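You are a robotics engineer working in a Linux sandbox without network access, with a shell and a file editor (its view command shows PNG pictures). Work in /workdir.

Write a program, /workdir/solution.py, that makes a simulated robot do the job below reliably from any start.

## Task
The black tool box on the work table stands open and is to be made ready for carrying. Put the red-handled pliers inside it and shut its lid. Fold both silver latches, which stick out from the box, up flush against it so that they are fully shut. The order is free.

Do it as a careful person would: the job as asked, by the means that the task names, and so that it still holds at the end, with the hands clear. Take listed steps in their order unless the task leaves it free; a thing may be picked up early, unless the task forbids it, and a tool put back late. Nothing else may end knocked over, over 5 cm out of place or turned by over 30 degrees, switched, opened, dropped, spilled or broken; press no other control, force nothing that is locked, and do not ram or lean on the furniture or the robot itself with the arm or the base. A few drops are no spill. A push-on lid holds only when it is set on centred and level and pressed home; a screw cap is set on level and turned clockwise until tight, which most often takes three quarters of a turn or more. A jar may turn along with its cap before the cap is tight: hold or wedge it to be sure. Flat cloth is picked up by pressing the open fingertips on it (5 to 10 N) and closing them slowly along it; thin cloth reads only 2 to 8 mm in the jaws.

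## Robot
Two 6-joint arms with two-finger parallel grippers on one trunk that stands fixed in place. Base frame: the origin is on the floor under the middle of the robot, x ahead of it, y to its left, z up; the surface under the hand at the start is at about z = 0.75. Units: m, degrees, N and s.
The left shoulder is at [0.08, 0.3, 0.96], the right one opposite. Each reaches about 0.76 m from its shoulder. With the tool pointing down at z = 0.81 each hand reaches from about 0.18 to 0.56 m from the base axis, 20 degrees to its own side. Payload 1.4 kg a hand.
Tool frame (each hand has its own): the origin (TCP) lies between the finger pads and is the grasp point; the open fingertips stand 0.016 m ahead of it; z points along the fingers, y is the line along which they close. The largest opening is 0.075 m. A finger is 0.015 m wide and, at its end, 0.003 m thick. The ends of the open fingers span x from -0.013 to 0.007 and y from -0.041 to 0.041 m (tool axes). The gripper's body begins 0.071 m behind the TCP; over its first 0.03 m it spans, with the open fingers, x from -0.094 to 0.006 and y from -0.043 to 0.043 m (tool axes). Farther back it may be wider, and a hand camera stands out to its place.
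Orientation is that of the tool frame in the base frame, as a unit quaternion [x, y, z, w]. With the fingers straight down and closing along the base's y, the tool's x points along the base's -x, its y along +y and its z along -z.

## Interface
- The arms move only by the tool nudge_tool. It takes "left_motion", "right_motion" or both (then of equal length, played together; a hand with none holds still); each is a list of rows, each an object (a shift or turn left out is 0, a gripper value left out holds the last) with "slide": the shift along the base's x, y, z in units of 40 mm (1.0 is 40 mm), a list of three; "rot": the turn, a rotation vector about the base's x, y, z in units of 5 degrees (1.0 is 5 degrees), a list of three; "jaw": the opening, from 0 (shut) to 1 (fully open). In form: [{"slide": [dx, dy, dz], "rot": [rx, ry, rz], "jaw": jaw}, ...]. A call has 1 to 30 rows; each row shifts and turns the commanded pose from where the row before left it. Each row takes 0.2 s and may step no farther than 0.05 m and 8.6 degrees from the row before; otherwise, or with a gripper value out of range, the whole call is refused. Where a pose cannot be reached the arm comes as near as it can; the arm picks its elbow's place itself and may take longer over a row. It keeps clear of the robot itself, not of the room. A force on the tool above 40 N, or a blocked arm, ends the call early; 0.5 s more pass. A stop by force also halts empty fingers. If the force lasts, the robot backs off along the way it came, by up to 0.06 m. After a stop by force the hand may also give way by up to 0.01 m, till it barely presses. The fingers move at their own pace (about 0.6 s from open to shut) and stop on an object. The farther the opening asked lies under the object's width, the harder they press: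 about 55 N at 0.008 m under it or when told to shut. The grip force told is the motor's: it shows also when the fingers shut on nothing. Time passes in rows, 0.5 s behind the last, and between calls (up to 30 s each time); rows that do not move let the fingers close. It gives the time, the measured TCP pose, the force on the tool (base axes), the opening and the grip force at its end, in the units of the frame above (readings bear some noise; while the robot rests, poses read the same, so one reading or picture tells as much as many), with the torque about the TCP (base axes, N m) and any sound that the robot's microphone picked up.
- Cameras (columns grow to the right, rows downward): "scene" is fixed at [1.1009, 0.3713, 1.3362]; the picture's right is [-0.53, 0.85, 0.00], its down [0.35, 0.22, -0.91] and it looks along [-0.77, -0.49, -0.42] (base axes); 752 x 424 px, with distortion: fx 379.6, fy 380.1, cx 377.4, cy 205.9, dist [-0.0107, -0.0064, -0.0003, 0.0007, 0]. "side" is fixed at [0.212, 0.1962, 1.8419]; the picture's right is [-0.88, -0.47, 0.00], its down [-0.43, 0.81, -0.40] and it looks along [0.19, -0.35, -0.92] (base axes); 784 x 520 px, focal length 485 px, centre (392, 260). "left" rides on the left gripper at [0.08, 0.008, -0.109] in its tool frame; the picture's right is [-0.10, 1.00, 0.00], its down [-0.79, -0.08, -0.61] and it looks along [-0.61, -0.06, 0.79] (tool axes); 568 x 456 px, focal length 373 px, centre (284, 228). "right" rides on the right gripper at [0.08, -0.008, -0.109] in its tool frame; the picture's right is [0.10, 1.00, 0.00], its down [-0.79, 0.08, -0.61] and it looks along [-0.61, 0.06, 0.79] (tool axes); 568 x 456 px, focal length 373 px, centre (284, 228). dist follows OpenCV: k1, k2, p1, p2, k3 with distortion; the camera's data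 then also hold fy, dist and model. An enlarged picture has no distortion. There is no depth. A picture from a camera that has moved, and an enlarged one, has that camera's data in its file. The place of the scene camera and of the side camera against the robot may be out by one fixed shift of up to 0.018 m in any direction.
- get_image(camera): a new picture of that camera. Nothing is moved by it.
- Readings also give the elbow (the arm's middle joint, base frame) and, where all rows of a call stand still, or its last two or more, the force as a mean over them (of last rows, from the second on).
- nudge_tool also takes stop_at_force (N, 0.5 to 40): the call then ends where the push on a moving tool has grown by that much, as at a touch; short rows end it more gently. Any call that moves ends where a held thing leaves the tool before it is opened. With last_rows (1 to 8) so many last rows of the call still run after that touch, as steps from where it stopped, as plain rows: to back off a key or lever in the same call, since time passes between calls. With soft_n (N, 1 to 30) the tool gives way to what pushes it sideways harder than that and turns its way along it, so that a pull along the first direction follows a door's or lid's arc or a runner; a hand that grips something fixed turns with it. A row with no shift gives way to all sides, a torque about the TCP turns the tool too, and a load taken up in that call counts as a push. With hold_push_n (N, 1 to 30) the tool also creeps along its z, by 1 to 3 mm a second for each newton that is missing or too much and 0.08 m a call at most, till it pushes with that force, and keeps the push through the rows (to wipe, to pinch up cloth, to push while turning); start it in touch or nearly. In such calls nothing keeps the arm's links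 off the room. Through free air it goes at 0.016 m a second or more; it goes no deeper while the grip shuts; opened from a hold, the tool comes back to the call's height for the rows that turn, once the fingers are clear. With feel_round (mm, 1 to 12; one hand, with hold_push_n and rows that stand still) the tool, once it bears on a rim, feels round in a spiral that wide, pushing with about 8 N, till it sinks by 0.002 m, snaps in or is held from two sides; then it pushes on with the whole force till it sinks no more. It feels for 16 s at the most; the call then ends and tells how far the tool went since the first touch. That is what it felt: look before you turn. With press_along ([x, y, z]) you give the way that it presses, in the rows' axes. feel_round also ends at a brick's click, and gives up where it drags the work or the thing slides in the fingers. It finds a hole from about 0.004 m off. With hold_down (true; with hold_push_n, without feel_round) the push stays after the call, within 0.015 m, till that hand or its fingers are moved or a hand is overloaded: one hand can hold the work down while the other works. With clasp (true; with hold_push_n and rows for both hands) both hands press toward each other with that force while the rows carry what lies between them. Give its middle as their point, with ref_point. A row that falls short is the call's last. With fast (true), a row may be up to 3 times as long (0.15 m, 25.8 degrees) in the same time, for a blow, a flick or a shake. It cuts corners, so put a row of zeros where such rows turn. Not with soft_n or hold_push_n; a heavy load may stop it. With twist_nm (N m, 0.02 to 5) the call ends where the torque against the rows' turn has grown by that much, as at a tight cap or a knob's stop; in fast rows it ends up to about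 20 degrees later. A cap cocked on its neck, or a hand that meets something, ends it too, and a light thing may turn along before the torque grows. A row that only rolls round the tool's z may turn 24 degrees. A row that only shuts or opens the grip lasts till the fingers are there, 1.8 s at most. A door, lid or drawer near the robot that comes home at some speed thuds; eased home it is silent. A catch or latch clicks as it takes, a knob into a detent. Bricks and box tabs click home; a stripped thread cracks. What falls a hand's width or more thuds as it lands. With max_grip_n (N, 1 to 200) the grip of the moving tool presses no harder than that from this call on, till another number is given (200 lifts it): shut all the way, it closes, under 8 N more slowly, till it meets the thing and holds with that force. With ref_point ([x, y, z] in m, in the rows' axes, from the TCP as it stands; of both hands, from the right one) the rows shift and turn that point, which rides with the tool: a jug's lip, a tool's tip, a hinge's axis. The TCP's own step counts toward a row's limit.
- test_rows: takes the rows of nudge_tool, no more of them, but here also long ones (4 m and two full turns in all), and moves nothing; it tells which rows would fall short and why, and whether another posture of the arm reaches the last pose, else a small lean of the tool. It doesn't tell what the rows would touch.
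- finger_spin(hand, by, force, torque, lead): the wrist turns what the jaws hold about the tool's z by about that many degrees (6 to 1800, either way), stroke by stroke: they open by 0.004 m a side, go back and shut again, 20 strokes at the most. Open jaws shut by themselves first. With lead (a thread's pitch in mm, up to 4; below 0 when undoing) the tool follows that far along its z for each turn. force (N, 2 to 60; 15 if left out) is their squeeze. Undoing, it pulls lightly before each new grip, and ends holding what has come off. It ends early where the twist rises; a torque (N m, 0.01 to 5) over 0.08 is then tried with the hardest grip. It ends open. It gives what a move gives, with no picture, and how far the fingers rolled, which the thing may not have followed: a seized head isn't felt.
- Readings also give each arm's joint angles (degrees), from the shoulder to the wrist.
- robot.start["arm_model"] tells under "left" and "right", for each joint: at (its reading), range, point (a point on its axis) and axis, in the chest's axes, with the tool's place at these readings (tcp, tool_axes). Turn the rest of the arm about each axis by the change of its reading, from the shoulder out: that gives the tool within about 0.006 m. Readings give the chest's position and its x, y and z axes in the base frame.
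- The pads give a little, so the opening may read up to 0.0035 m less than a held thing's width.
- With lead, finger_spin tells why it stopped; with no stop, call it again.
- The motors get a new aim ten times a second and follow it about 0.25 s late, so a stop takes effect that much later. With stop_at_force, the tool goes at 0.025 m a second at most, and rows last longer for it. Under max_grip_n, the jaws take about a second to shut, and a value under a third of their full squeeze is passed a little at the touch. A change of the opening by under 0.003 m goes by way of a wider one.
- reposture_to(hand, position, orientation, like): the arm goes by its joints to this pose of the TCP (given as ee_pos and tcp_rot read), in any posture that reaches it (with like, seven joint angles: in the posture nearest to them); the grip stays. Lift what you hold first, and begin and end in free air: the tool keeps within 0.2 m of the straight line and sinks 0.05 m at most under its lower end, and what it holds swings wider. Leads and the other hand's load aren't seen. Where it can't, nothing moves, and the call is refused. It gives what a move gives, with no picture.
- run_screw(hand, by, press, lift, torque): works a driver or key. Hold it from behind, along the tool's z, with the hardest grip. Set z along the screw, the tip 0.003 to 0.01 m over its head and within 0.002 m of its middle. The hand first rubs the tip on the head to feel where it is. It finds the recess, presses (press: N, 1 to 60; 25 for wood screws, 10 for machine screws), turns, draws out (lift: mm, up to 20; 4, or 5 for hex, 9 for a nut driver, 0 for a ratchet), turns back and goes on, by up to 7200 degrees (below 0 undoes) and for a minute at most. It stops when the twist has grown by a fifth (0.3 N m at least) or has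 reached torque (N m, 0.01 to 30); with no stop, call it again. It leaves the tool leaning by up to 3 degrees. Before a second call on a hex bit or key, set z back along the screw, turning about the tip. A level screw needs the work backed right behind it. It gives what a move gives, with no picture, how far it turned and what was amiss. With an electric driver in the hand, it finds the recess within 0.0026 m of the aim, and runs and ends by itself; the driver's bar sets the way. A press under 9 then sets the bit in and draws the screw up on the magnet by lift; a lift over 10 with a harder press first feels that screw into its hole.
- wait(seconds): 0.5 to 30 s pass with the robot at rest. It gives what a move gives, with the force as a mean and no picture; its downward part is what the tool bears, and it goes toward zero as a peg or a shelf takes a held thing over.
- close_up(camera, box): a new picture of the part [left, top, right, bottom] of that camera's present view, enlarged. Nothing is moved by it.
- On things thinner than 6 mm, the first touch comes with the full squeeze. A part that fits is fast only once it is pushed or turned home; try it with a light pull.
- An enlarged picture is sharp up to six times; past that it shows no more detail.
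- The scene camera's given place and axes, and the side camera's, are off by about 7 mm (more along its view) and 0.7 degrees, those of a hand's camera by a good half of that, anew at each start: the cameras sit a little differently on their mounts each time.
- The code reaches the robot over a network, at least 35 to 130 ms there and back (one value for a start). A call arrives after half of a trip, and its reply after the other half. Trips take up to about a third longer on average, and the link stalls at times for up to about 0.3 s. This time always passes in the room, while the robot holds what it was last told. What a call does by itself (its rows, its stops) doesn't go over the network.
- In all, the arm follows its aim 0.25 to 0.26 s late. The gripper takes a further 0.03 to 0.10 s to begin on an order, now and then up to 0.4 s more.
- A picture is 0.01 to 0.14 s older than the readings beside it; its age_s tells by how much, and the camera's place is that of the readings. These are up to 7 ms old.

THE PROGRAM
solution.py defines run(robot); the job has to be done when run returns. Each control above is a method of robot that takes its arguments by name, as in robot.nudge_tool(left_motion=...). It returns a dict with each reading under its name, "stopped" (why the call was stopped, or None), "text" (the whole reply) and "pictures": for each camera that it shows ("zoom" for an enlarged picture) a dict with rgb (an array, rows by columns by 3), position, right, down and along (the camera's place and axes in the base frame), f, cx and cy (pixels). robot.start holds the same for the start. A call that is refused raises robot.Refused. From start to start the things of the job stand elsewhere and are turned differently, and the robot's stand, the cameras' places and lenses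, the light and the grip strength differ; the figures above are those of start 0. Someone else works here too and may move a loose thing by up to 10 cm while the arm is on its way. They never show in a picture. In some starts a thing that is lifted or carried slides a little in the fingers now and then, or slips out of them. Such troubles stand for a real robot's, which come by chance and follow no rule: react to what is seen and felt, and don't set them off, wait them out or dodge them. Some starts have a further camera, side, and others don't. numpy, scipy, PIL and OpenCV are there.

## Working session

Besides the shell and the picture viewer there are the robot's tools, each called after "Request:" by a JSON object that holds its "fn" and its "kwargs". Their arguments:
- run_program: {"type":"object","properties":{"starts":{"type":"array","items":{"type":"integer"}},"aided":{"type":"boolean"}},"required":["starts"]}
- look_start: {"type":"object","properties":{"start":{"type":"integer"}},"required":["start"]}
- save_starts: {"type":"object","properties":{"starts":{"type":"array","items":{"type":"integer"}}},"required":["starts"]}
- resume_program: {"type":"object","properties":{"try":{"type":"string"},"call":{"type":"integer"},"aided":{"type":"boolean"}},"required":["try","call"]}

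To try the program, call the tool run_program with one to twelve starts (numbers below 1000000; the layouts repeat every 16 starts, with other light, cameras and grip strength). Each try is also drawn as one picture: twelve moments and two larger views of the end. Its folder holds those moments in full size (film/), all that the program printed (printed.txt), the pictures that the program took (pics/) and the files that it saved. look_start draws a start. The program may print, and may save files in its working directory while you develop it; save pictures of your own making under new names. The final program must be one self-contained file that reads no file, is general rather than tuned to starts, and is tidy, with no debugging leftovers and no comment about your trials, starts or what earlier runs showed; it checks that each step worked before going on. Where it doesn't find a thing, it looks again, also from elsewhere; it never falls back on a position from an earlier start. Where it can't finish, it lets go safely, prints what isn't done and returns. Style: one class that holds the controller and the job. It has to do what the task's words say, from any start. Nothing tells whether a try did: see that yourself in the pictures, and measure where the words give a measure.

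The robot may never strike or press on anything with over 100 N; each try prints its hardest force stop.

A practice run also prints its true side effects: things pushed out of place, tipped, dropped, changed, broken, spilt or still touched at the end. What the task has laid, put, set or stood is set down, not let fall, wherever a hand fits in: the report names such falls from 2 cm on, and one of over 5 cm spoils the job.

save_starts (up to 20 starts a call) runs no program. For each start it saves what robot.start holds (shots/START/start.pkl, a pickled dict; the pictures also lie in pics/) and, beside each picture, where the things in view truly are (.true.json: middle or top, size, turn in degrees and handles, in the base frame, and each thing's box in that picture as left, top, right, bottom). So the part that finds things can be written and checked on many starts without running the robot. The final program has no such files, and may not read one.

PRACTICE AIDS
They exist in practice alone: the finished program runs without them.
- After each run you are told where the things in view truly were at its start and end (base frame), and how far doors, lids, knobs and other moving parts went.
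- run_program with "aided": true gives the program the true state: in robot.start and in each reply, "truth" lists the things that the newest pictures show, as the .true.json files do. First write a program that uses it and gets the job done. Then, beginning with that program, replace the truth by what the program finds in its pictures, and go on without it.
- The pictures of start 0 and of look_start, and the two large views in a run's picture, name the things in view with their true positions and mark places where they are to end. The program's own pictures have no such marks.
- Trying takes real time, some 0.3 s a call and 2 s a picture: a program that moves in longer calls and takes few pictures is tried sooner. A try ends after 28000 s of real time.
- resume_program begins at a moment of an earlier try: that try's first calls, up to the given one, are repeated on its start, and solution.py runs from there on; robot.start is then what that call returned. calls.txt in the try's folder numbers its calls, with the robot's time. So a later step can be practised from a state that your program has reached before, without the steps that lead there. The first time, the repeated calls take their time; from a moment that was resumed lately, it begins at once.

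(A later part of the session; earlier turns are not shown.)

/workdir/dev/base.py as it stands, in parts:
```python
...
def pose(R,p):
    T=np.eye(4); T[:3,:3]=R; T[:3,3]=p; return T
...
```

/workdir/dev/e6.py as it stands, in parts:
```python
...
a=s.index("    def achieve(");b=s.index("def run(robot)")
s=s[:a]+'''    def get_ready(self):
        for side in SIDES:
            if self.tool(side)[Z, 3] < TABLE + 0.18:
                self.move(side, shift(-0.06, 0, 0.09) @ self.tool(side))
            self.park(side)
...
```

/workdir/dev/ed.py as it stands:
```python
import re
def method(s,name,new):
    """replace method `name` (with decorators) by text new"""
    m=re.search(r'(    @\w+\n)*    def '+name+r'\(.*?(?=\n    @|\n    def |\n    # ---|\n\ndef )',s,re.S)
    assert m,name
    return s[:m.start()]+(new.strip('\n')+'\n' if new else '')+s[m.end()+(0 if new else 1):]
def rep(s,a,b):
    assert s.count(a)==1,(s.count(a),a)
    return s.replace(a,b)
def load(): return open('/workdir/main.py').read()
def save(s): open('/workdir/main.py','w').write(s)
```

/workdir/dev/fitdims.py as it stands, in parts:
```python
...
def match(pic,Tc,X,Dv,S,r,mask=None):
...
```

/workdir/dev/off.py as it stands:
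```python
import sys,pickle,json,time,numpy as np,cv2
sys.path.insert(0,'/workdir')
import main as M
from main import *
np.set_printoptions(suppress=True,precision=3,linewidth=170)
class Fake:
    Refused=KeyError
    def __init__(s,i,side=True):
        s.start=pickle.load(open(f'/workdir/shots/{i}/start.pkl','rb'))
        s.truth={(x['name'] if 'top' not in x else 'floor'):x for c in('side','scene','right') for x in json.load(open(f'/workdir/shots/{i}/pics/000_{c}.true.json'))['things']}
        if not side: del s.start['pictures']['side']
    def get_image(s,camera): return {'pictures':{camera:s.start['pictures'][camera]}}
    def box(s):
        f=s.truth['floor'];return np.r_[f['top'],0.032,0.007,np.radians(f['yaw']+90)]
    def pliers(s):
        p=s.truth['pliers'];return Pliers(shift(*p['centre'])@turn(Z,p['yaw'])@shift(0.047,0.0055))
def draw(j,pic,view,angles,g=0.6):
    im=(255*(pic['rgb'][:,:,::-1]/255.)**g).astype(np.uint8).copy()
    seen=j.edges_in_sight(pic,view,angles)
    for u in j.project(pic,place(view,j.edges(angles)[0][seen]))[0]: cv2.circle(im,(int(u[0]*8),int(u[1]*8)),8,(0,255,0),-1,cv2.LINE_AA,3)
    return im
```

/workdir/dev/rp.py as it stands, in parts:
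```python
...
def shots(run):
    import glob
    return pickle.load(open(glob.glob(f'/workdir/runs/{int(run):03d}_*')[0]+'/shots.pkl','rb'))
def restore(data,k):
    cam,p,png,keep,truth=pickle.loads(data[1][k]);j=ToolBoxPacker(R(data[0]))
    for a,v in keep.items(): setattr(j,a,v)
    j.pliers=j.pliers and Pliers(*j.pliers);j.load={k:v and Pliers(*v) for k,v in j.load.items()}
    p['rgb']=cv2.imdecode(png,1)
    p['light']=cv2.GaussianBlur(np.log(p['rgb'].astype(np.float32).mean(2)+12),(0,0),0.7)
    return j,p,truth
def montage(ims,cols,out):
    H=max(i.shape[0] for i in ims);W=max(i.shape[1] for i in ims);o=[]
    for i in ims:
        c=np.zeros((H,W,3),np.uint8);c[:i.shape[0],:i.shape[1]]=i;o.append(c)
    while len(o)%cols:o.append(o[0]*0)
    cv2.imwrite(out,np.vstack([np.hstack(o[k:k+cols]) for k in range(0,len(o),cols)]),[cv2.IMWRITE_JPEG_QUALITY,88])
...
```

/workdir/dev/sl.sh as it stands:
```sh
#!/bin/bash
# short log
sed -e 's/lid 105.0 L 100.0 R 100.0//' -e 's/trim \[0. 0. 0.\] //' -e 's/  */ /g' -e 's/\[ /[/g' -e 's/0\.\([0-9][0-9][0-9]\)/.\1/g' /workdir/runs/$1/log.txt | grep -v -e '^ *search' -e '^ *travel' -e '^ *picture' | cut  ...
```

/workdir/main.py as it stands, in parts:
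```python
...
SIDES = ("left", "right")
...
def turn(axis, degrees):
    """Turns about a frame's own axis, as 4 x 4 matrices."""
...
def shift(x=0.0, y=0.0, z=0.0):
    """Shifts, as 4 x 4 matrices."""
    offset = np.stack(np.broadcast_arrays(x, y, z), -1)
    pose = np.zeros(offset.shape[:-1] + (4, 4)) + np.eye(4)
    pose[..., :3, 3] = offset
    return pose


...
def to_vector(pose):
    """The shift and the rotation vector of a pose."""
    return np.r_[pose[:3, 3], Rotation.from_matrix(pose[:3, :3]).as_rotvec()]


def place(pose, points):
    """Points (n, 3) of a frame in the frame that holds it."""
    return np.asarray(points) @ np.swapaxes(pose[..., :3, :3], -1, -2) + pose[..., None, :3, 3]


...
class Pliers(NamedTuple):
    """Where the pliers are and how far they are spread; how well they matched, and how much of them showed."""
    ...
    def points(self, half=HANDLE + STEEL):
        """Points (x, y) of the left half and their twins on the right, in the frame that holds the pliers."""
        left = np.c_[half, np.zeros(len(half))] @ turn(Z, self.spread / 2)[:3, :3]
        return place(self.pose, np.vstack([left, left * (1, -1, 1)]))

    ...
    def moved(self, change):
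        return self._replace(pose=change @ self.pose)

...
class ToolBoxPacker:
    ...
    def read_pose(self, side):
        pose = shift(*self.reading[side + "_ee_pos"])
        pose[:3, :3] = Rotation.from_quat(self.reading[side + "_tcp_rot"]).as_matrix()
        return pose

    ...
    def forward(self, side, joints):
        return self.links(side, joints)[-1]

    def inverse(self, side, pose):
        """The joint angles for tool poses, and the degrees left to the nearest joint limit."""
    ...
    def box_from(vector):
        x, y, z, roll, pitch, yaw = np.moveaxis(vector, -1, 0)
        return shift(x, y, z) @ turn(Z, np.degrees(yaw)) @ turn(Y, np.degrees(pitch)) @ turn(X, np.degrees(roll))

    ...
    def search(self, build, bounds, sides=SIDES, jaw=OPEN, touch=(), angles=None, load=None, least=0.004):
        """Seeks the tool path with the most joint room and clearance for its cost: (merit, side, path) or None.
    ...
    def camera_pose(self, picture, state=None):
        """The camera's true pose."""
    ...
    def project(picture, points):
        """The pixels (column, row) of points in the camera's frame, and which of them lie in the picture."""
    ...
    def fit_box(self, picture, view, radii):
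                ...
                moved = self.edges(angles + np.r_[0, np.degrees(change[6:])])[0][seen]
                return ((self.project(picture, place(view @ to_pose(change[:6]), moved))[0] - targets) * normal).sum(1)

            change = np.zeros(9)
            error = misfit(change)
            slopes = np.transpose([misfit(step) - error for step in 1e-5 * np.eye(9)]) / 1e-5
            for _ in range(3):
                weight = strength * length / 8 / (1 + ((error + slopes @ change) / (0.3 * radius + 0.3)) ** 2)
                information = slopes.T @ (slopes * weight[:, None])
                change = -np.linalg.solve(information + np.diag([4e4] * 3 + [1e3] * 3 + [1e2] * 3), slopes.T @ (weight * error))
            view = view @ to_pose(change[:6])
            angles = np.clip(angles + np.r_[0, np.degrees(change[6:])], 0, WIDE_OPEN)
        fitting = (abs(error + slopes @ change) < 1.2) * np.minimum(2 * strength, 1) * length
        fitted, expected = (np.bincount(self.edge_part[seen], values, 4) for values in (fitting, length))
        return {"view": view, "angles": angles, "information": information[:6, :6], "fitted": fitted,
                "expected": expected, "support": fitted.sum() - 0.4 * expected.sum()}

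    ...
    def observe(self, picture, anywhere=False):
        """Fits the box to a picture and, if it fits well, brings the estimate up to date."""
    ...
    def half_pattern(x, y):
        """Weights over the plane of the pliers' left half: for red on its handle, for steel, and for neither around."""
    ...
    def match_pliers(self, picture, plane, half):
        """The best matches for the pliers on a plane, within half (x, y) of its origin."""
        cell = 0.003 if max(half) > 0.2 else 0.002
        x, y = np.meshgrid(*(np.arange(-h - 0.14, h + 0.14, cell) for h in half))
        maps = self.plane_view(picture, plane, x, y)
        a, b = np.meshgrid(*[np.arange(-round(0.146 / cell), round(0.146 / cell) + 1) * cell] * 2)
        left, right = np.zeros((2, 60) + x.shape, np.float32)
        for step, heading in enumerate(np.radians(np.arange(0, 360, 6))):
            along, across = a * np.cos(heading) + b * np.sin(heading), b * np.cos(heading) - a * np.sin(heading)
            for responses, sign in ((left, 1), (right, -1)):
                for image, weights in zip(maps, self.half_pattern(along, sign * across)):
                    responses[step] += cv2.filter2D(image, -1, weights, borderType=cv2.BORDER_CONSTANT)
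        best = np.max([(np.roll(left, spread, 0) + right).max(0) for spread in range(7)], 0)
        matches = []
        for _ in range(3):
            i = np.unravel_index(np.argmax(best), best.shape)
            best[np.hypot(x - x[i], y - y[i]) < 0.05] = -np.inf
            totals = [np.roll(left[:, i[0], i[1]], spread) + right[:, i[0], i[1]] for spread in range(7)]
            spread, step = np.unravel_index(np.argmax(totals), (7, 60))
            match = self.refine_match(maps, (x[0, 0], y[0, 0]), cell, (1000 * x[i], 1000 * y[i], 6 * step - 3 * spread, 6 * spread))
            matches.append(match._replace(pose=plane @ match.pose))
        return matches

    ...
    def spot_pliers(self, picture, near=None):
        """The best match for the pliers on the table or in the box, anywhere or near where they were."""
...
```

```bash
cd /workdir && dev/sl.sh 011_start1 260 | sed -e 's/ box \[[^]]*\] pl/ pl/' -e 's/ err \[[^]]*\] \[[^]]*\]//' | awk '/^stow/{f=1} /set_down/{f=0} f' | cut -c1-150 | head -60; for r in 6 7 4 1; do echo start $r; grep -c thud runs/011_start$r/log.txt; grep -h -e 'spot ' runs/011_start$r/log.txt | sed 's/  */ /g' | cut -c1-45 | tr '\n' ';'; echo; done
```

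```text
stow_pliers []
 find_pliers []
 spot scene score 0.61 shown 1.00 at [.237 -.148 .765] -116.4 spread 1
 inspect_pliers ['right']
 r t17.9 n24 tip [-.013 -.463 .209] F [4.3, 2.3, 3.3] w .0749 | pl [.251, -.137, .758] -113.0 tilt 1
 observe right False None box [.577 0.04 .766] [1.7 -0.4 -45.1] [-0. -0. -0. -0. -0. -0.]
 spot right score 0.92 shown 1.00 at [.253 -.129 .765] -111.1 spread 0
 pick_up []
 r t52.0 n24 tip [.147 -.551 .245] F [2.1, -1.9, 0.6] w .0749 | pl [.251, -.137, .758] -113.0 tilt 1
 sight_box ['left']
 l t57.6 n24 tip [-.134 .008 .338] F [-7.5, 3.0, -6.1] w .0749 | pl [.251, -.137, .758] -113.0 tilt 1
 observe left False q 0.68 n [1144. 1567. 0. 8.] ang [0. 105. 100. 100.] box [.583 0.03 .758] [2. -0.5 -44.9] [0.6 -0.3 -0. 1.5 0.2 -5.6]
 inspect_pliers ['left']
 l t62.0 n12 tip [-.201 -.251 .159] F [2.7, -1.8, 3.3] w .0749 | pl [.251, -.137, .758] -113.0 tilt 1
 observe left False None box [.583 0.03 .758] [2. -0.5 -44.9] [0.6 -0.3 -0. 1.5 0.2 -5.6]
 spot left score 0.83 shown 1.00 at [.246 -.162 .756] -112.8 spread 1
 seize ['left']
 l t67.5 n9 tip [-.104 -.366 .145] F [-5.2, 9.6, -1.2] w .0749 | pl [.251, -.137, .758] -113.0 tilt 1
 l t68.9 n4 tip [-.099 -0.37 0.07 ] F [1.2, -0.9, 1.9] w .0749 | pl [.251, -.137, .758] -113.0 tilt 1
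 spot left score 0.78 shown 0.84 at [.238 -.176 .756] -114.2 spread 1
 settle ['left']
 l t71.3 n4 tip [-.097 -.398 .062] trim [-9. -10. -6.] F [-4.4, 9.2, 0.9] w .0749 | pl [.251, -.137, .758] -113.0 tilt 1
 l t72.0 n1 tip [-0.1 -.393 .058] trim [-4. -3. -4.] F [3.3, -6.2, 0.2] w .0749 | pl [.251, -.137, .758] -113.0 tilt 1
 l t72.8 n1 tip [-.101 -.387 .057] trim [0. -0. 0.] F [-0.1, 0.6, -1.9] w .0749 | pl [.251, -.137, .758] -113.0 tilt 1
 l t73.5 n1 tip [-.101 -.386 0.06 ] trim [1. -1. 5.] F [-2.0, 1.9, -3.1] w .0749 | pl [.251, -.137, .758] -113.0 tilt 1
 l t74.9 n4 tip [-.095 -0.39 .038] trim [1. -1. 5.] F [-3.5, 4.6, 1.6] w .0749 | pl [.251, -.137, .758] -113.0 tilt 1
 touch_down ['left']
 l t75.7 n1 tip [-.094 -.391 .035] trim [1. -1. 5.] F [-0.4, -0.2, 1.2] w .0749 | pl [.251, -.137, .758] -113.0 tilt 1
 l t76.4 n1 tip [-.094 -.391 0.03 ] trim [1. -1. 5.] F [-0.6, -0.3, 1.7] w .0749 | pl [.251, -.137, .758] -113.0 tilt 1
 l t77.2 n1 tip [-.093 -.391 .027] trim [1. -1. 5.] F [0.1, -0.4, 1.7] w .0749 | pl [.251, -.137, .758] -113.0 tilt 1
 l t78.0 n1 tip [-.093 -.391 .027] trim [1. -1. 5.] F [-3.4, 3.8, 4.3] w .0749 | pl [.251, -.137, .758] -113.0 tilt 1
 l t78.7 n1 tip [-.093 -.391 .027] trim [1. -1. 5.] F [0.9, -1.3, 5.5] w .0749 | pl [.251, -.137, .758] -113.0 tilt 1
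 l t80.5 n4 tip [-0.09 -.392 .025] trim [1. -1. 5.] F [-2.5, 4.5, 4.2] w .0314 | pl [.251, -.137, .758] -113.0 tilt 1
 l t82.2 n4 tip [-.107 -.396 0.03 ] trim [1. -1. 5.] F [-1.7, 0.7, 6.8] w .0742 | pl [.251, -.137, .758] -113.0 tilt 1
 !! the pliers were not caught by both handles
 !! the pliers were not caught by both handles
draw_back []
 back_off ['left']
 l t84.0 n6 tip [-.108 -.365 .045] F [3.3, -5.4, -2.6] w .0746 | pl [.252, -.137, .758] -112.0 tilt 1
 l t85.4 n4 tip [-.128 -.347 .069] F [3.5, -5.0, -1.5] w .0746 | pl [.252, -.137, .758] -112.0 tilt 1
 l t86.8 n4 tip [-.131 -.345 0.1 ] F [-0.1, 1.0, -2.2] w .0746 | pl [.252, -.137, .758] -112.0 tilt 1
 l t88.1 n4 tip [-.133 -.344 .131] F [0.6, 0.8, -2.5] w .0746 | pl [.252, -.137, .758] -112.0 tilt 1
 l t94.8 n30 tip [-0.4 .129 .247] F [5.1, 1.3, 3.1] w .0746 | pl [.252, -.137, .758] -112.0 tilt 1
 l t96.8 n7 tip [-.507 .104 .239] F [3.9, 2.5, 2.2] w .0746 | pl [.252, -.137, .758] -112.0 tilt 1
 back_off ['right']
find_box []
 angle lid 105.0 [41, -10, -83, -135, -116, -119, -118, -66, -44, -35, -97, -142, -32, 1, 50, 128, 111, 7, -48, -64, -70, -118, -95, -94, -104, -106, 
 observe scene False q 0.88 n [1457. 1379. 78. 58.] ang [0. 105. 100. 98.4] box [.583 .031 .758] [2. -0.5 -44.9] 
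stow_pliers []
 find_pliers []
 inspect_pliers ['right']
 r t105.4 n30 tip [-.028 -.394 .219] F [-1.9, -1.5, -1.8] w .0749 | pl [.252, -.137, .758] -112.0 tilt 1
 observe right False None box [.583 .031 .758] [2. -0.5 -44.9] [0. 0. 0. 0. 0. 0.]
 spot right score 0.92 shown 1.00 at [0.25 -.131 .756] -109.6 spread 1
 pick_up []
 sight_box ['right']
 r t112.6 n12 tip [-.015 -.256 .318] F [-1.1, -1.0, -0.9] w .0749 | pl [.252, -.137, .758] -112.0 tilt 1
 observe right False q 0.79 n [1525. 1400. 93. 160.] ang [0. 105. 98.9 99.2] box [.592 0.03 0.76 ] [1.7 -0.6 -44.3] [0.8 -0.8 0.4 -1. 1.6 2.1]
 inspect_pliers ['right']
 r t116.9 n12 tip [-.102 -.368 0.15 ] F [1.1, 0.8, 1.1] w .0749 | pl [.252, -.137, .758] -112.0 tilt 1
start 6
1
 spot scene score 0.78 shown 1.00 at [ 0.471 ; spot right score 0.78 shown 1.00 at [ 0.476 ; spot right score 0.96 shown 1.00 at [ 0.471 ; spot right score 0.89 shown 1.00 at [ 0.475 ; spot right score 0.62 shown 1.00 at [ 0.47 -; spot right score 0.96 shown 1.00 at [ 0.469 ; spot right score 0.87 shown 0.96 at [ 0.472 ; spot left score 0.79 shown 1.00 at [0.647 0.;
start 7
1
 spot scene score 0.67 shown 0.46 at [0.743 0; spot right score 0.91 shown 0.85 at [ 0.245 ; spot right score 0.93 shown 0.98 at [ 0.234 ; spot left score 0.95 shown 0.94 at [ 0.229 -; spot left score 1.00 shown 0.92 at [ 0.228 -; spot left score 0.90 shown 1.00 at [0.528 0.;
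start 4
1
 spot scene score 0.49 shown 0.99 at [ 0.284 ; spot right score 0.81 shown 0.91 at [ 0.301 ; spot right score 0.87 shown 1.00 at [ 0.305 ; spot left score 0.95 shown 1.00 at [ 0.294 -; spot left score 0.92 shown 0.92 at [ 0.295 -; spot right score 0.77 shown 1.00 at [ 0.643 ;
start 1
1
 spot scene score 0.61 shown 1.00 at [ 0.237 ; spot right score 0.92 shown 1.00 at [ 0.253 ; spot left score 0.83 shown 1.00 at [ 0.246 -; spot left score 0.78 shown 0.84 at [ 0.238 -; spot right score 0.92 shown 1.00 at [ 0.25 -; spot right score 0.95 shown 1.00 at [ 0.265 ; spot right score 0.91 shown 0.90 at [ 0.268 ; spot left score 0.76 shown 1.00 at [0.611 0.;
```

```bash
cd /workdir && grep -n -e picture -e search runs/011_start1/log.txt | sed 's/  */ /g' | head -28 | cut -c1-130; cd dev && export OMP_NUM_THREADS=1; sed -i "s|glob.glob(f'/workdir/runs/{int(run):03d}_\*')|glob.glob(f'/workdir/runs/{int(str(run).split(\":\")[0]):03d}_start'+(str(run).split(\":\")+['*'])[1])|" rp.py && python rp.py 11:1 3b 3 4 5 && ls ../runs/011_start1/film
```

```text
8: picture #0 scene
12: picture #1 scene
17: picture #2 right
21: search (2.14, 'left', [[-52.0, 41.0, 62.0, 44.0, -37.0, 93.0], [-40.0, 64.0, 63.0, 28.0, -27.0, 102.0]])
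22: search (2.31, 'left', [[-41.0, 37.0, 63.0, 46.0, -22.0, 102.0], [-39.0, 69.0, 46.0, 53.0, -17.0, 101.0]])
23: search (2.2, 'left', [[-42.0, 37.0, 61.0, 46.0, -10.0, 94.0], [-39.0, 63.0, 55.0, 47.0, -4.0, 94.0]])
24: search (2.28, 'left', [[-30.0, 41.0, 45.0, 66.0, 9.0, 89.0], [-31.0, 64.0, 52.0, 45.0, 10.0, 88.0]])
25: search (2.33, 'left', [[-31.0, 35.0, 62.0, 40.0, -25.0, -61.0], [-31.0, 65.0, 51.0, 42.0, -24.0, -62.0]])
26: search (0.44, 'right', [[24.0, 24.0, 84.0, 31.0, -16.0, 109.0], [26.0, 50.0, 93.0, 1.0, -14.0, 110.0]])
27: search (1.06, 'right', [[24.0, 16.0, 96.0, 21.0, -9.0, 103.0], [27.0, 49.0, 86.0, 18.0, -5.0, 104.0]])
28: search (0.55, 'right', [[36.0, 40.0, 49.0, 53.0, 2.0, -56.0], [34.0, 60.0, 59.0, 43.0, 0.0, -58.0]])
29: search (1.75, 'right', [[36.0, 24.0, 85.0, 12.0, 6.0, 10.0], [34.0, 69.0, 40.0, 44.0, 3.0, 9.0]])
30: search (2.3, 'right', [[35.0, 35.0, 64.0, 30.0, -9.0, -12.0], [32.0, 69.0, 44.0, 35.0, -11.0, -14.0]])
31: search (3.98, 'left', [[-60.0, 35.0, 77.0, 51.0, 25.0, 47.0], [-60.0, 45.0, 91.0, 26.0, 25.0, 47.0]])
32: search (3.36, 'right', [[41.0, -5.0, 126.0, 45.0, -7.0, -27.0], [41.0, 13.0, 143.0, 11.0, -7.0, -27.0]])
38: picture #3 left
43: picture #4 left
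46: search (3.47, 'left', [[-61.0, 45.0, 61.0, 59.0, 28.0, 46.0], [-61.0, 54.0, 76.0, 36.0, 28.0, 46.0]])
51: picture #5 left
80: picture #6 scene
88: picture #7 right
92: search (3.17, 'left', [[-50.0, 15.0, 109.0, 40.0, 26.0, 56.0], [-60.0, 43.0, 98.0, 18.0, 22.0, 45.0]])
93: search (3.36, 'right', [[49.0, 21.0, 104.0, 69.0, 5.0, -21.0], [49.0, 37.0, 114.0, 43.0, 5.0, -21.0]])
97: picture #8 right
102: picture #9 right
105: search (4.16, 'right', [[36.0, -8.0, 131.0, 40.0, -11.0, -32.0], [36.0, 13.0, 147.0, 4.0, -11.0, -32.0]])
110: picture #10 right
127: search (2.49, 'right', [[36.0, 11.0, 144.0, 6.0, -11.0, -30.0], [37.0, -11.0, 117.0, 56.0, -11.0, -30.0]])
00_0s.png
01_10s.png
02_58s.png
03_78s.png
04_97s.png
05_122s.png
06_142s.png
07_158s.png
08_193s.png
09_227s.png
10_260s.png
11_294s.png
```

View /workdir/v/a.jpg

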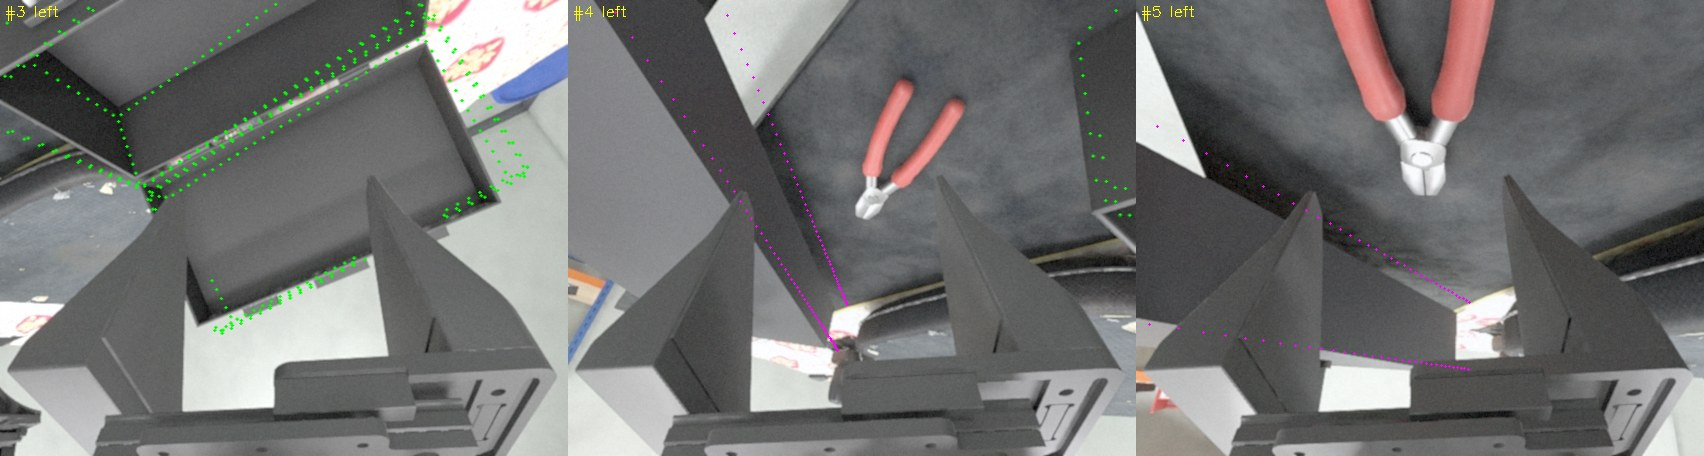

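```bash
cd /workdir/dev && cat > cal1.py <<'EOF'
from rp import *
import glob
out=[]
for run in sys.argv[1:]:
    d=shots(run);first=None
    for k in range(len(d[1])):
        j,p,t=restore(d,k)
        if 'floor' not in t: continue
        f=t['floor'];first=first or (f['top'],f['yaw'])
        if p['name'] not in SIDES or not j.box_found: continue
        if norm(np.subtract(f['top'],first[0]))>0.0025 or f['yaw']!=first[1]: continue
        B=j.box_from(np.r_[f['top'],0.032,0.007,np.radians(f['yaw']+90)])
        fit=j.observe(p)
        if not fit: continue
        C=B@inv(fit['view'])
        out.append(dict(run=run,k=k,side=p['name'],joints=p['joints'],given=p['given'],C=C,B=B,view=fit['view'],info=fit['information'],n=fit['fitted'].sum(),q=fit['fitted'].sum()/fit['expected'].sum(),load=j.load[p['name']] is not None,sh=j.shoulder[p['name']]))
        T=j.forward(p['name'],p['joints']);Tt=C@inv(p['given'])@T;e=to_vector(inv(T)@Tt)
        print(run,k,p['name'][0],np.degrees(p['joints']).round().astype(int),'n',int(out[-1]['n']),'tool-frame err mm',(e[:3]*1000).round(),'deg',np.degrees(e[3:]).round(1),'base',((Tt-T)[:3,3]*1000).round(),flush=True)
pickle.dump(out,open(f'/tmp/cal_{sys.argv[1].replace(":","_")}.pkl','wb'))
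EOF
export OMP_NUM_THREADS=1 OPENBLAS_NUM_THREADS=1; (python cal1.py 10:0 10:2 11:6 > /tmp/a.txt & python cal1.py 11:7 11:4 11:1 > /tmp/b.txt; wait); cat /tmp/a.txt /tmp/b.txt | sort -s -k1,1 -k3,3
```

```text
10:0 19 l [  7  24 124 -32  52 -64] n 669 tool-frame err mm [-11.  -3.  13.] deg [-2.9  0.7 -1.9] base [17. -3.  0.]
10:0 20 l [-55  27  68  74 -30 -37] n 1755 tool-frame err mm [-11.   5.   5.] deg [-3.4  3.8  2.1] base [12.  2.  2.]
10:0 4 r [28  7 88 59  6  9] n 2134 tool-frame err mm [ 3. -4. -1.] deg [1.2 1.3 1.9] base [-2. -5. -0.]
10:0 9 r [ 32  28  68  50   3 -40] n 1266 tool-frame err mm [4. 2. 1.] deg [-0.3  2.   1.8] base [-2. -3. -4.]
10:0 10 r [ 45  19  68  70  31 -55] n 1994 tool-frame err mm [7. 1. 0.] deg [-0.2  1.5  1.4] base [-0. -8.  0.]
10:0 11 r [-15  11 136 -33 -69  31] n 1271 tool-frame err mm [2. 0. 1.] deg [ 1.4 -0.1  3.5] base [-1.  2. -1.]
10:0 12 r [ 13 -12 118  45 -27  66] n 1522 tool-frame err mm [-7. -4. -2.] deg [0.9 0.4 2.9] base [ 2. -8. -2.]
10:0 15 r [72 54 64 76 74 16] n 1033 tool-frame err mm [  6. -15.  -3.] deg [-0.2 -0.5  2.6] base [-1. -6. 15.]
10:0 16 r [53 19 79 65 17 64] n 1767 tool-frame err mm [-6. -8. -4.] deg [ 0.3 -0.1  1.7] base [ 2. -9.  5.]
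10:2 4 l [-48  34  49  66  -8 -94] n 2015 tool-frame err mm [5. 7. 0.] deg [-2.5 -0.7  3.9] base [-7.  0. -4.]
10:2 9 l [-31  48  42  58 -10  96] n 947 tool-frame err mm [1. 5. 1.] deg [2.6 0.5 4.1] base [ 4. -2.  2.]
10:2 10 l [-33   2  84  42 -30  63] n 1892 tool-frame err mm [ 1.  7. -2.] deg [1.6 1.7 5. ] base [2. 2. 7.]
10:2 15 l [ -2  -2 157 -42  52 -70] n 1142 tool-frame err mm [ 1.  5. 11.] deg [-2.2  0.4  2.3] base [ 5. -9. -8.]
10:2 16 l [-39 -23 102  66 -11 -35] n 1860 tool-frame err mm [ 2. -2. -5.] deg [-3.   1.9  4.4] base [-4. -1.  3.]
10:2 19 l [ 23  31 109 -21  66 -57] n 684 tool-frame err mm [ 7. -3. 14.] deg [-1.8 -0.1  2.4] base [  5. -15.  -1.]
10:2 20 l [ 10 -18 110  62  31  29] n 1872 tool-frame err mm [-6. -9.  1.] deg [-1.3  2.5  2.4] base [  1. -10.   5.]
10:2 3 r [-18 -18 104  81  -7 -34] n 435 tool-frame err mm [ 5.  5. 24.] deg [-8.3  5.4 -0.6] base [ -1.   5. -25.]
10:2 11 r [-11  13 127 -38 -64  48] n 1346 tool-frame err mm [  1. -29.   7.] deg [2.8 3.9 7.4] base [ 14.  -5. -26.]
10:2 12 r [ 31 -18 119  43 -11  48] n 1510 tool-frame err mm [ -3. -42.  14.] deg [4.1 8.8 1.2] base [  4. -29. -33.]
11:1 3 l [-23  14  64  63   5  44] n 1885 tool-frame err mm [ 3.  6. -4.] deg [ 1.3  1.6 -6. ] base [2. 6. 3.]
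11:1 13 l [-29  23  73  52  22 -41] n 1538 tool-frame err mm [-0.  4. -4.] deg [-1.9  1.1 -6.7] base [-1.  5.  1.]
11:1 17 l [-13  -9 163 -36  49 -71] n 992 tool-frame err mm [-8. -4.  6.] deg [-2.3  0.5 -6.8] base [10. -3.  1.]
11:1 18 l [-12 -10 106  53  13  25] n 1739 tool-frame err mm [-3. -2. -7.] deg [-0.4  1.9 -5.9] base [-3. -0.  8.]
11:1 20 l [ 14  21 125 -27  58 -47] n 684 tool-frame err mm [  1. -10.   7.] deg [-2.1 -1.6 -6.9] base [ 3. -9.  8.]
11:1 21 l [ -9 -17 118  46  10  33] n 1615 tool-frame err mm [-8. -2. -5.] deg [-0.4  1.6 -6.2] base [ 1. -5.  8.]
11:1 8 r [31  0 85 64  8 -8] n 2520 tool-frame err mm [-1.  6. -5.] deg [ 1.  -1.2  2.7] base [-6.  5.  3.]
11:1 12 r [ 39  37  60  45   7 -35] n 1174 tool-frame err mm [-1.  8. -2.] deg [1.8 0.  2.5] base [-7.  3. -2.]
11:1 14 r [ -2   6 131 -15 -41  11] n 1452 tool-frame err mm [  3.  10. -14.] deg [ 0.7 -1.2  1.9] base [-15.  -1.   8.]
11:1 15 r [ 39  -7 110  41   0  -2] n 1370 tool-frame err mm [ 3.  0. -3.] deg [ 0.5 -2.2  3.2] base [-3. -2.  0.]
11:4 4 l [-46  32  47  73 -10 -56] n 2505 tool-frame err mm [-1. -7. -1.] deg [ 0.1 -1.4 -0.1] base [ 1. -6.  3.]
11:4 14 l [-15  10 145 -42  37 -71] n 1123 tool-frame err mm [ 0. -7.  5.] deg [-0.7 -1.3  1.3] base [ 4. -6.  5.]
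11:4 15 l [-44   2  96  60 -30 -14] n 1873 tool-frame err mm [-13.  -6. -10.] deg [-1.7 -0.4  0.1] base [  2. -13.  12.]
11:4 17 l [ 15  37 102 -18  60 -61] n 715 tool-frame err mm [ 6. -9.  4.] deg [-1.1 -2.   1.7] base [-0. -9.  8.]
11:4 18 l [ 3  2 99 49 24 24] n 1710 tool-frame err mm [-16.  -6.  -2.] deg [-2.4 -0.   0.9] base [  7. -10.  12.]
11:4 2 r [-22 -10 114  70 -11 -25] n 598 tool-frame err mm [-6.  5.  5.] deg [-1.6 -0.9 -1.2] base [ 7.  6. -4.]
11:4 10 r [27  3 91 45 -9 64] n 2105 tool-frame err mm [-3. -6. -1.] deg [ 0.3  1.5 -1.1] base [-0. -6. -3.]
11:4 11 r [  2  19 117 -23 -46  15] n 1390 tool-frame err mm [ 2. -1. -6.] deg [-1.   0.8 -1. ] base [-4. -5. -1.]
11:4 12 r [ 22  -4 111  43 -11  46] n 1584 tool-frame err mm [-3. -9. -0.] deg [-1.5  2.  -0.5] base [ 1. -9. -3.]
11:6 13 l [  3  39  58  76  18 -20] n 1366 tool-frame err mm [-8.  2. -5.] deg [ 2.4 -2.2 -1.1] base [6. 6. 4.]
11:6 14 l [-22  15  97  26   7   9] n 1567 tool-frame err mm [-10.  -2.  -6.] deg [ 0.5 -3.3 -1.5] base [ 1. -4. 11.]
11:6 2 r [-18  -3 104  66 -20  -2] n 1155 tool-frame err mm [ 1. -3. -7.] deg [ 0.3 -1.8 -4.6] base [-3. -4.  5.]
11:6 3 r [ 37  17  80  51  17 -92] n 1977 tool-frame err mm [ 0. -6. -4.] deg [ 0.7  0.1 -4.1] base [2. 3. 7.]
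11:6 7 r [-30 -23 112  72   1 -23] n 529 tool-frame err mm [23. -4. -5.] deg [ 0.3 -2.7 -2.4] base [-24.  -0.  -1.]
11:6 8 r [  6  14  83  42 -20 -68] n 1982 tool-frame err mm [ 0. -4. -6.] deg [ 1.3  0.1 -4.5] base [ 0. -4.  6.]
11:6 9 r [ 16  12  84  62  13 -87] n 828 tool-frame err mm [  4.   4. -14.] deg [ 1.3  0.4 -3. ] base [-9. -3. 12.]
11:6 12 r [ 29  42  66  25  -6 110] n 722 tool-frame err mm [-1.  4. -6.] deg [-0.2  0.6 -4.3] base [-1. -4.  6.]
11:7 4 l [-32  39  40  77  16 -87] n 2040 tool-frame err mm [ 2. -4. -2.] deg [-0.6  0.4  1.8] base [ 1. -3.  3.]
11:7 8 l [-44  46  46  71 -29  92] n 902 tool-frame err mm [6. 1. 2.] deg [ 1.1 -2.2  1.3] base [5. 4. 2.]
11:7 9 l [-52  31  69  78 -32  40] n 1103 tool-frame err mm [ 0.  0. -4.] deg [1.9 0.6 2. ] base [-2. -1.  4.]
11:7 10 l [-55  33  80  33 -51  -4] n 1613 tool-frame err mm [11.  3. -5.] deg [ 2.1 -0.2  2.1] base [-9.  9. -2.]
11:7 11 l [-7 -8 86 72 20 26] n 3126 tool-frame err mm [-2. -6. -8.] deg [0.6 0.2 1.9] base [-6. -2.  8.]
11:7 16 l [ -1  -1 156 -31  61 -58] n 846 tool-frame err mm [  0. -10.   4.] deg [-1.2  0.   2.3] base [ 2. -6.  8.]
11:7 17 l [-49 -21 117  56 -19 -27] n 1874 tool-frame err mm [ -4. -12.  -8.] deg [-1.   2.   2.5] base [ -5. -11.   8.]
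11:7 19 l [ 26  24 123 -23  70 -56] n 720 tool-frame err mm [  8. -14.   4.] deg [-0.6  0.   2.9] base [ -2. -11.  13.]
11:7 20 l [-37  -2 112  46  -2 -38] n 1641 tool-frame err mm [  0. -11.  -6.] deg [-1.4  1.4  2. ] base [-3. -9.  8.]
11:7 2 r [ 17  -6 102  80  14 -18] n 474 tool-frame err mm [ 22.  12. -17.] deg [ 0.9 -5.   2.2] base [-26.   0.  14.]
11:7 13 r [  3 -14 152 -20 -47  -8] n 1680 tool-frame err mm [ -5.   9. -11.] deg [-0.1 -3.5 -3.3] base [-11.  -2.  10.]
11:7 14 r [ 43  -5 118  44  16  29] n 1374 tool-frame err mm [ 5.  8. -7.] deg [-3.9 -4.   2. ] base [-9.  7.  3.]
```

```bash
cd /workdir/dev && cat > e7.py <<'EOF'
from ed import *
s=load()
s=rep(s,'''            match = self.refine_match(maps, (x[0, 0], y[0, 0]), cell, (1000 * x[i], 1000 * y[i], 6 * step - 3 * spread, 6 * spread))
            matches.append(match._replace(pose=plane @ match.pose))
''','''            guess = 1000 * x[i], 1000 * y[i], 6 * step - 3 * spread, 6 * spread, 0
            matches.append(self.refine_match(maps, (x[0, 0], y[0, 0]), cell, guess, eye).moved(plane))
''')
s=rep(s,'''        matches = []
        for _ in range(3):
            i = np.unravel''','''        matches, eye = [], (inv(plane) @ self.camera_pose(picture))[:3, 3]
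        for _ in range(3):
            i = np.unravel''')
s=method(s,'refine_match','''
    def refine_match(self, maps, corner, cell, guess, eye):
        """Refines a guess (x, y in mm, heading, spread, height in mm) on the maps of a plane and scores it, 1 at best.

        The height over the plane shows in how large the pliers look from the eye.
        """
        x, y = np.meshgrid(np.arange(-0.146, 0.054, 0.0015), np.arange(-0.03, 0.042, 0.0015))
        weights = np.array(self.half_pattern(x, y))
        used = weights.any(0)
        half, weights = np.c_[x[used], y[used]], np.tile(weights[:, used], 2)
        whole = np.maximum(weights, 0).sum()
        soft = [cv2.GaussianBlur(image, (0, 0), 0.0016 / cell) for image in maps[:2]]

        def pliers(values):
            apparent = np.r_[values[:2] / 1000, 0]
            pivot = apparent + (eye - apparent) * values[4] / 1000 / eye[Z]
            return Pliers(shift(*pivot) @ turn(Z, values[2]), np.clip(values[3], 0, 40))

        def sample(images, values):
            rays = pliers(values).points(half) - eye
            cells = ((eye - rays * eye[Z] / rays[:, Z:])[:, :2] - corner) / cell
            return np.array([map_coordinates(image, cells.T[::-1], order=1) for image in images])

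        best = minimize(lambda values: (values[4] / 150) ** 2 - (sample(soft, values) * weights).sum() / whole, guess,
                        method="Nelder-Mead", options={"initial_simplex": guess + np.eye(6, 5) * (3, 3, 3, 3, 10),
                                                       "xatol": 0.3, "fatol": 0.001}).x
        red, bright, free = sample(maps, best)
        shown = (np.maximum(red, free) * np.maximum(weights, 0)).sum()
        score = (red @ weights[0] + bright @ weights[1]) / max(shown, 0.4 * whole)
        return pliers(best)._replace(score=score, shown=shown / whole)
''')
save(s)
EOF
python e7.py; cat > t5.py <<'EOF'
from rp import *
import re
for run in sys.argv[1:]:
    d=shots(run);n,st=run.split(':');log=open(f'/workdir/runs/{int(n):03d}_start{st}/log.txt').read().split('\n')
    k=None
    for i,l in enumerate(log):
        m=re.search(r'picture #(\d+)',l)
        if m:k=int(m[1])
        if 'spot ' in l:
            j,p,t=restore(d,k)
            if 'observe' in log[i-1]: j.observe(p)
            tp=t.get('pliers');P=tp and Pliers(shift(*tp['centre'])@turn(Z,tp['yaw'])@shift(0.047,0.0055))
            near=None if p['name'] not in SIDES else (P or j.pliers)
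            t0=time.time();m=j.spot_pliers(p,near)
            contact=''
            if 'settle' in log[i+1]:
                q=[x for x in log[i:i+30] if ' n4 ' in x and 'w 0.07' not in x][0]
                tip=np.array(re.search(r'tip \[(.*?)\]',q)[1].split(),float);contact='contact %.0f'%((place(j.box,[tip])[0,2]-j.table)*1000)
            print(run,k,p['name'],'old',l.split()[3],f'new {m.score:.2f} {m.shown:.2f} spread {m.spread:.0f} h {(m.pose[2,3]-j.table-0.009)*1000:.0f}',contact,'| err',P and ((m.middle-P.middle)*1000).round(),'eye %.2f'%norm(j.camera_pose(p)[:3,3]-m.middle),f'{time.time()-t0:.1f}s',flush=True)
EOF
export OMP_NUM_THREADS=1 OPENBLAS_NUM_THREADS=1; (python t5.py 9:0 10:0 10:2 11:6 > /tmp/a.txt 2>&1 & python t5.py 11:7 11:4 11:1 > /tmp/b.txt 2>&1; wait); cat /tmp/a.txt /tmp/b.txt
```

```text
9:0 2 side old 0.87 new 0.88 1.00 spread 0 h 12  | err [-8.  9. 13.] eye 1.12 2.0s
9:0 3 right old 0.78 new 0.81 1.00 spread 0 h 11  | err [ 3.  4. 12.] eye 0.35 0.9s
9:0 5 right old 0.95 new 0.95 1.00 spread 0 h 7  | err [-5. -5.  4.] eye 0.30 0.9s
9:0 6 right old 0.96 new 0.97 0.81 spread 27 h 2  | err [ 6.  5. -1.] eye 0.18 0.9s
9:0 9 right old 0.95 new 0.95 0.99 spread 27 h 3  | err [ 6.  2. -0.] eye 0.36 0.9s
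9:0 11 right old 0.79 new 0.80 1.00 spread 26 h 4  | err [6. 4. 5.] eye 0.30 0.9s
9:0 12 right old 0.81 new 0.79 0.83 spread 28 h -17 contact 4 | err [  5.  -1. -16.] eye 0.21 1.0s
10:0 2 side old 0.87 new 0.88 1.00 spread 0 h 12  | err [-8.  9. 13.] eye 1.12 2.0s
10:0 3 right old 0.77 new 0.80 1.00 spread 0 h 10  | err [ 3.  5. 12.] eye 0.36 1.0s
10:0 5 right old 0.95 new 0.95 1.00 spread 0 h 4  | err [-6. -1.  4.] eye 0.31 1.0s
10:0 6 right old 0.96 new 0.96 0.93 spread 0 h 1 contact 2 | err [-4.  0.  1.] eye 0.19 1.0s
10:0 10 right old 0.86 new 0.86 1.00 spread 0 h 13  | err [-1.  2.  8.] eye 0.47 1.8s
10:2 2 side old 0.90 new 0.91 1.00 spread 0 h 9  | err [ 4. -4. 21.] eye 1.19 2.0s
10:2 3 right old 0.92 new 0.93 1.00 spread 0 h 5  | err [-4.  0. 18.] eye 0.47 1.0s
10:2 5 left old 0.93 new 0.93 1.00 spread 0 h 3  | err [-7. -3. 10.] eye 0.33 1.0s
10:2 6 left old 0.95 new 0.95 0.98 spread 0 h -1 contact 5 | err [-5. -2.  6.] eye 0.20 1.0s
10:2 10 left old 0.80 new 0.82 1.00 spread 0 h 25  | err [-12.   6.  17.] eye 0.55 1.9s
11:6 1 scene old 0.78 new 0.81 1.00 spread 0 h 17  | err [ 6. -9. 29.] eye 0.81 2.1s
11:6 2 right old 0.78 new 0.82 1.00 spread 0 h 12  | err [-3. -3. 16.] eye 0.40 1.0s
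11:6 4 right old 0.96 new 0.96 1.00 spread 0 h 3  | err [ 2. -3.  6.] eye 0.31 1.0s
11:6 5 right old 0.89 new 0.89 1.00 spread 0 h -3 contact -1 | err [ 5. -0.  0.] eye 0.20 1.0s
11:6 7 right old 0.62 new 0.68 1.00 spread 0 h 19  | err [-15.  -9.  22.] eye 0.49 1.0s
11:6 9 right old 0.96 new 0.97 1.00 spread 0 h 5  | err [ 2. -3.  9.] eye 0.41 1.0s
11:6 10 right old 0.87 new 0.88 0.99 spread 1 h -11 contact -3 | err [ 4.  2. -6.] eye 0.21 0.9s
11:6 13 left old 0.79 new 0.84 1.00 spread 0 h 22  | err [-7.  5. 17.] eye 0.40 1.7s
11:7 1 scene old 0.67 new 0.67 0.47 spread 17 h 14  | err [511. 330.  16.] eye 1.15 2.0s
11:7 2 right old 0.91 new 0.94 0.85 spread 0 h 11  | err [15. -5.  5.] eye 0.38 1.0s
11:7 3 right old 0.93 new 0.95 0.96 spread 0 h 7  | err [ 3. -3.  4.] eye 0.33 1.0s
11:7 5 left old 0.95 new 0.94 0.95 spread 0 h 0  | err [-2. -3. -5.] eye 0.30 1.0s
11:7 6 left old 1.00 new 0.99 0.93 spread 0 h 1 contact 10 | err [-3. -4. -4.] eye 0.21 1.0s
11:7 9 left old 0.90 new 0.91 1.00 spread 0 h 19  | err [1. 5. 3.] eye 0.40 1.8s
11:4 1 scene old 0.49 new 0.49 0.99 spread 8 h 1  | err [ -6. -20.   8.] eye 1.55 2.1s
11:4 2 right old 0.81 new 0.84 0.91 spread 0 h 7  | err [  6. -17.  14.] eye 0.41 1.0s
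11:4 3 right old 0.87 new 0.88 1.00 spread 0 h 6  | err [13. -1. 14.] eye 0.36 1.0s
11:4 5 left old 0.95 new 0.96 1.00 spread 0 h 5  | err [-0. -4. 13.] eye 0.31 0.9s
11:4 6 left old 0.92 new 0.92 0.98 spread 2 h -15 contact 1 | err [-7. -4. -8.] eye 0.21 1.0s
11:4 10 right old 0.77 new 0.79 1.00 spread 0 h 18  | err [-12.  -0.  18.] eye 0.50 1.8s
11:1 1 scene old 0.61 new 0.61 1.00 spread 0 h 6  | err [-14.  -2.  13.] eye 1.13 2.1s
11:1 2 right old 0.92 new 0.92 1.00 spread 0 h 4  | err [-5.  2. 11.] eye 0.39 1.0s
11:1 4 left old 0.83 new 0.92 1.00 spread 0 h 21  | err [-6.  1. 19.] eye 0.33 1.0s
11:1 5 left old 0.78 new 0.70 0.95 spread 2 h -10 contact 22 | err [-30. -59. -12.] eye 0.22 1.0s
11:1 7 right old 0.92 new 0.94 1.00 spread 0 h 8  | err [-9. -1.  6.] eye 0.37 1.0s
11:1 9 right old 0.95 new 0.96 1.00 spread 0 h 6  | err [ 5. -0.  8.] eye 0.29 1.0s
11:1 10 right old 0.91 new 0.92 0.89 spread 0 h 2 contact 3 | err [9. 3. 4.] eye 0.18 1.0s
11:1 13 left old 0.76 new 0.79 1.00 spread 0 h 21  | err [-1. -1. 13.] eye 0.43 1.8s
```

```bash
cd /workdir/dev && cat > t6.py <<'EOF'
from rp import *
d=shots('11:1');ims=[]
for k in (4,5):
    j,p,t=restore(d,k)
    tp=t['pliers'];P=Pliers(shift(*tp['centre'])@turn(Z,tp['yaw'])@shift(0.047,0.0055))
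    print(k,np.degrees(p['joints']).round(1),np.degrees(j.inverse('left',j.read_pose('left'))[0]).round(1),j.reading['left_joint angles'])
    print(' fk-read',to_vector(inv(j.read_pose('left'))@j.forward('left',p['joints'])))
    print(' believed-given',(j.camera_pose(p)-p['given'])[:3,3],'table',j.table)
    im=p['rgb'][:,:,::-1].copy()
    for C,col in ((j.camera_pose(p),(0,255,0)),(p['given'],(255,0,0))):
        for u in j.project(p,place(inv(C),P.points()))[0]: cv2.circle(im,(int(u[0]),int(u[1])),3,col,-1)
    ims.append(im)
montage(ims,2,'/workdir/v/a.jpg')
EOF
python t6.py
```

```text
4 [-50.4  21.9  92.4  57.6  22.6  44.9] [-50.5  21.8  92.5  57.5  22.5  45. ] [50.4, 21.9, 0.0, 92.4, 57.6, 67.4, -44.9]
 fk-read [-0.     0.    -0.     0.001 -0.001 -0.002]
 believed-given [-0.013  0.008  0.006] table 0.7470416208021982
5 [-61.9  48.6  72.4  42.5  26.8  51.1] [-61.8  48.7  72.2  42.7  26.9  51.1] [61.9, 48.6, 0.0, 72.4, 42.5, 63.2, -51.1]
 fk-read [-0.    -0.     0.    -0.001  0.     0.001]
 believed-given [-0.009  0.012  0.004] table 0.7470416208021982
```

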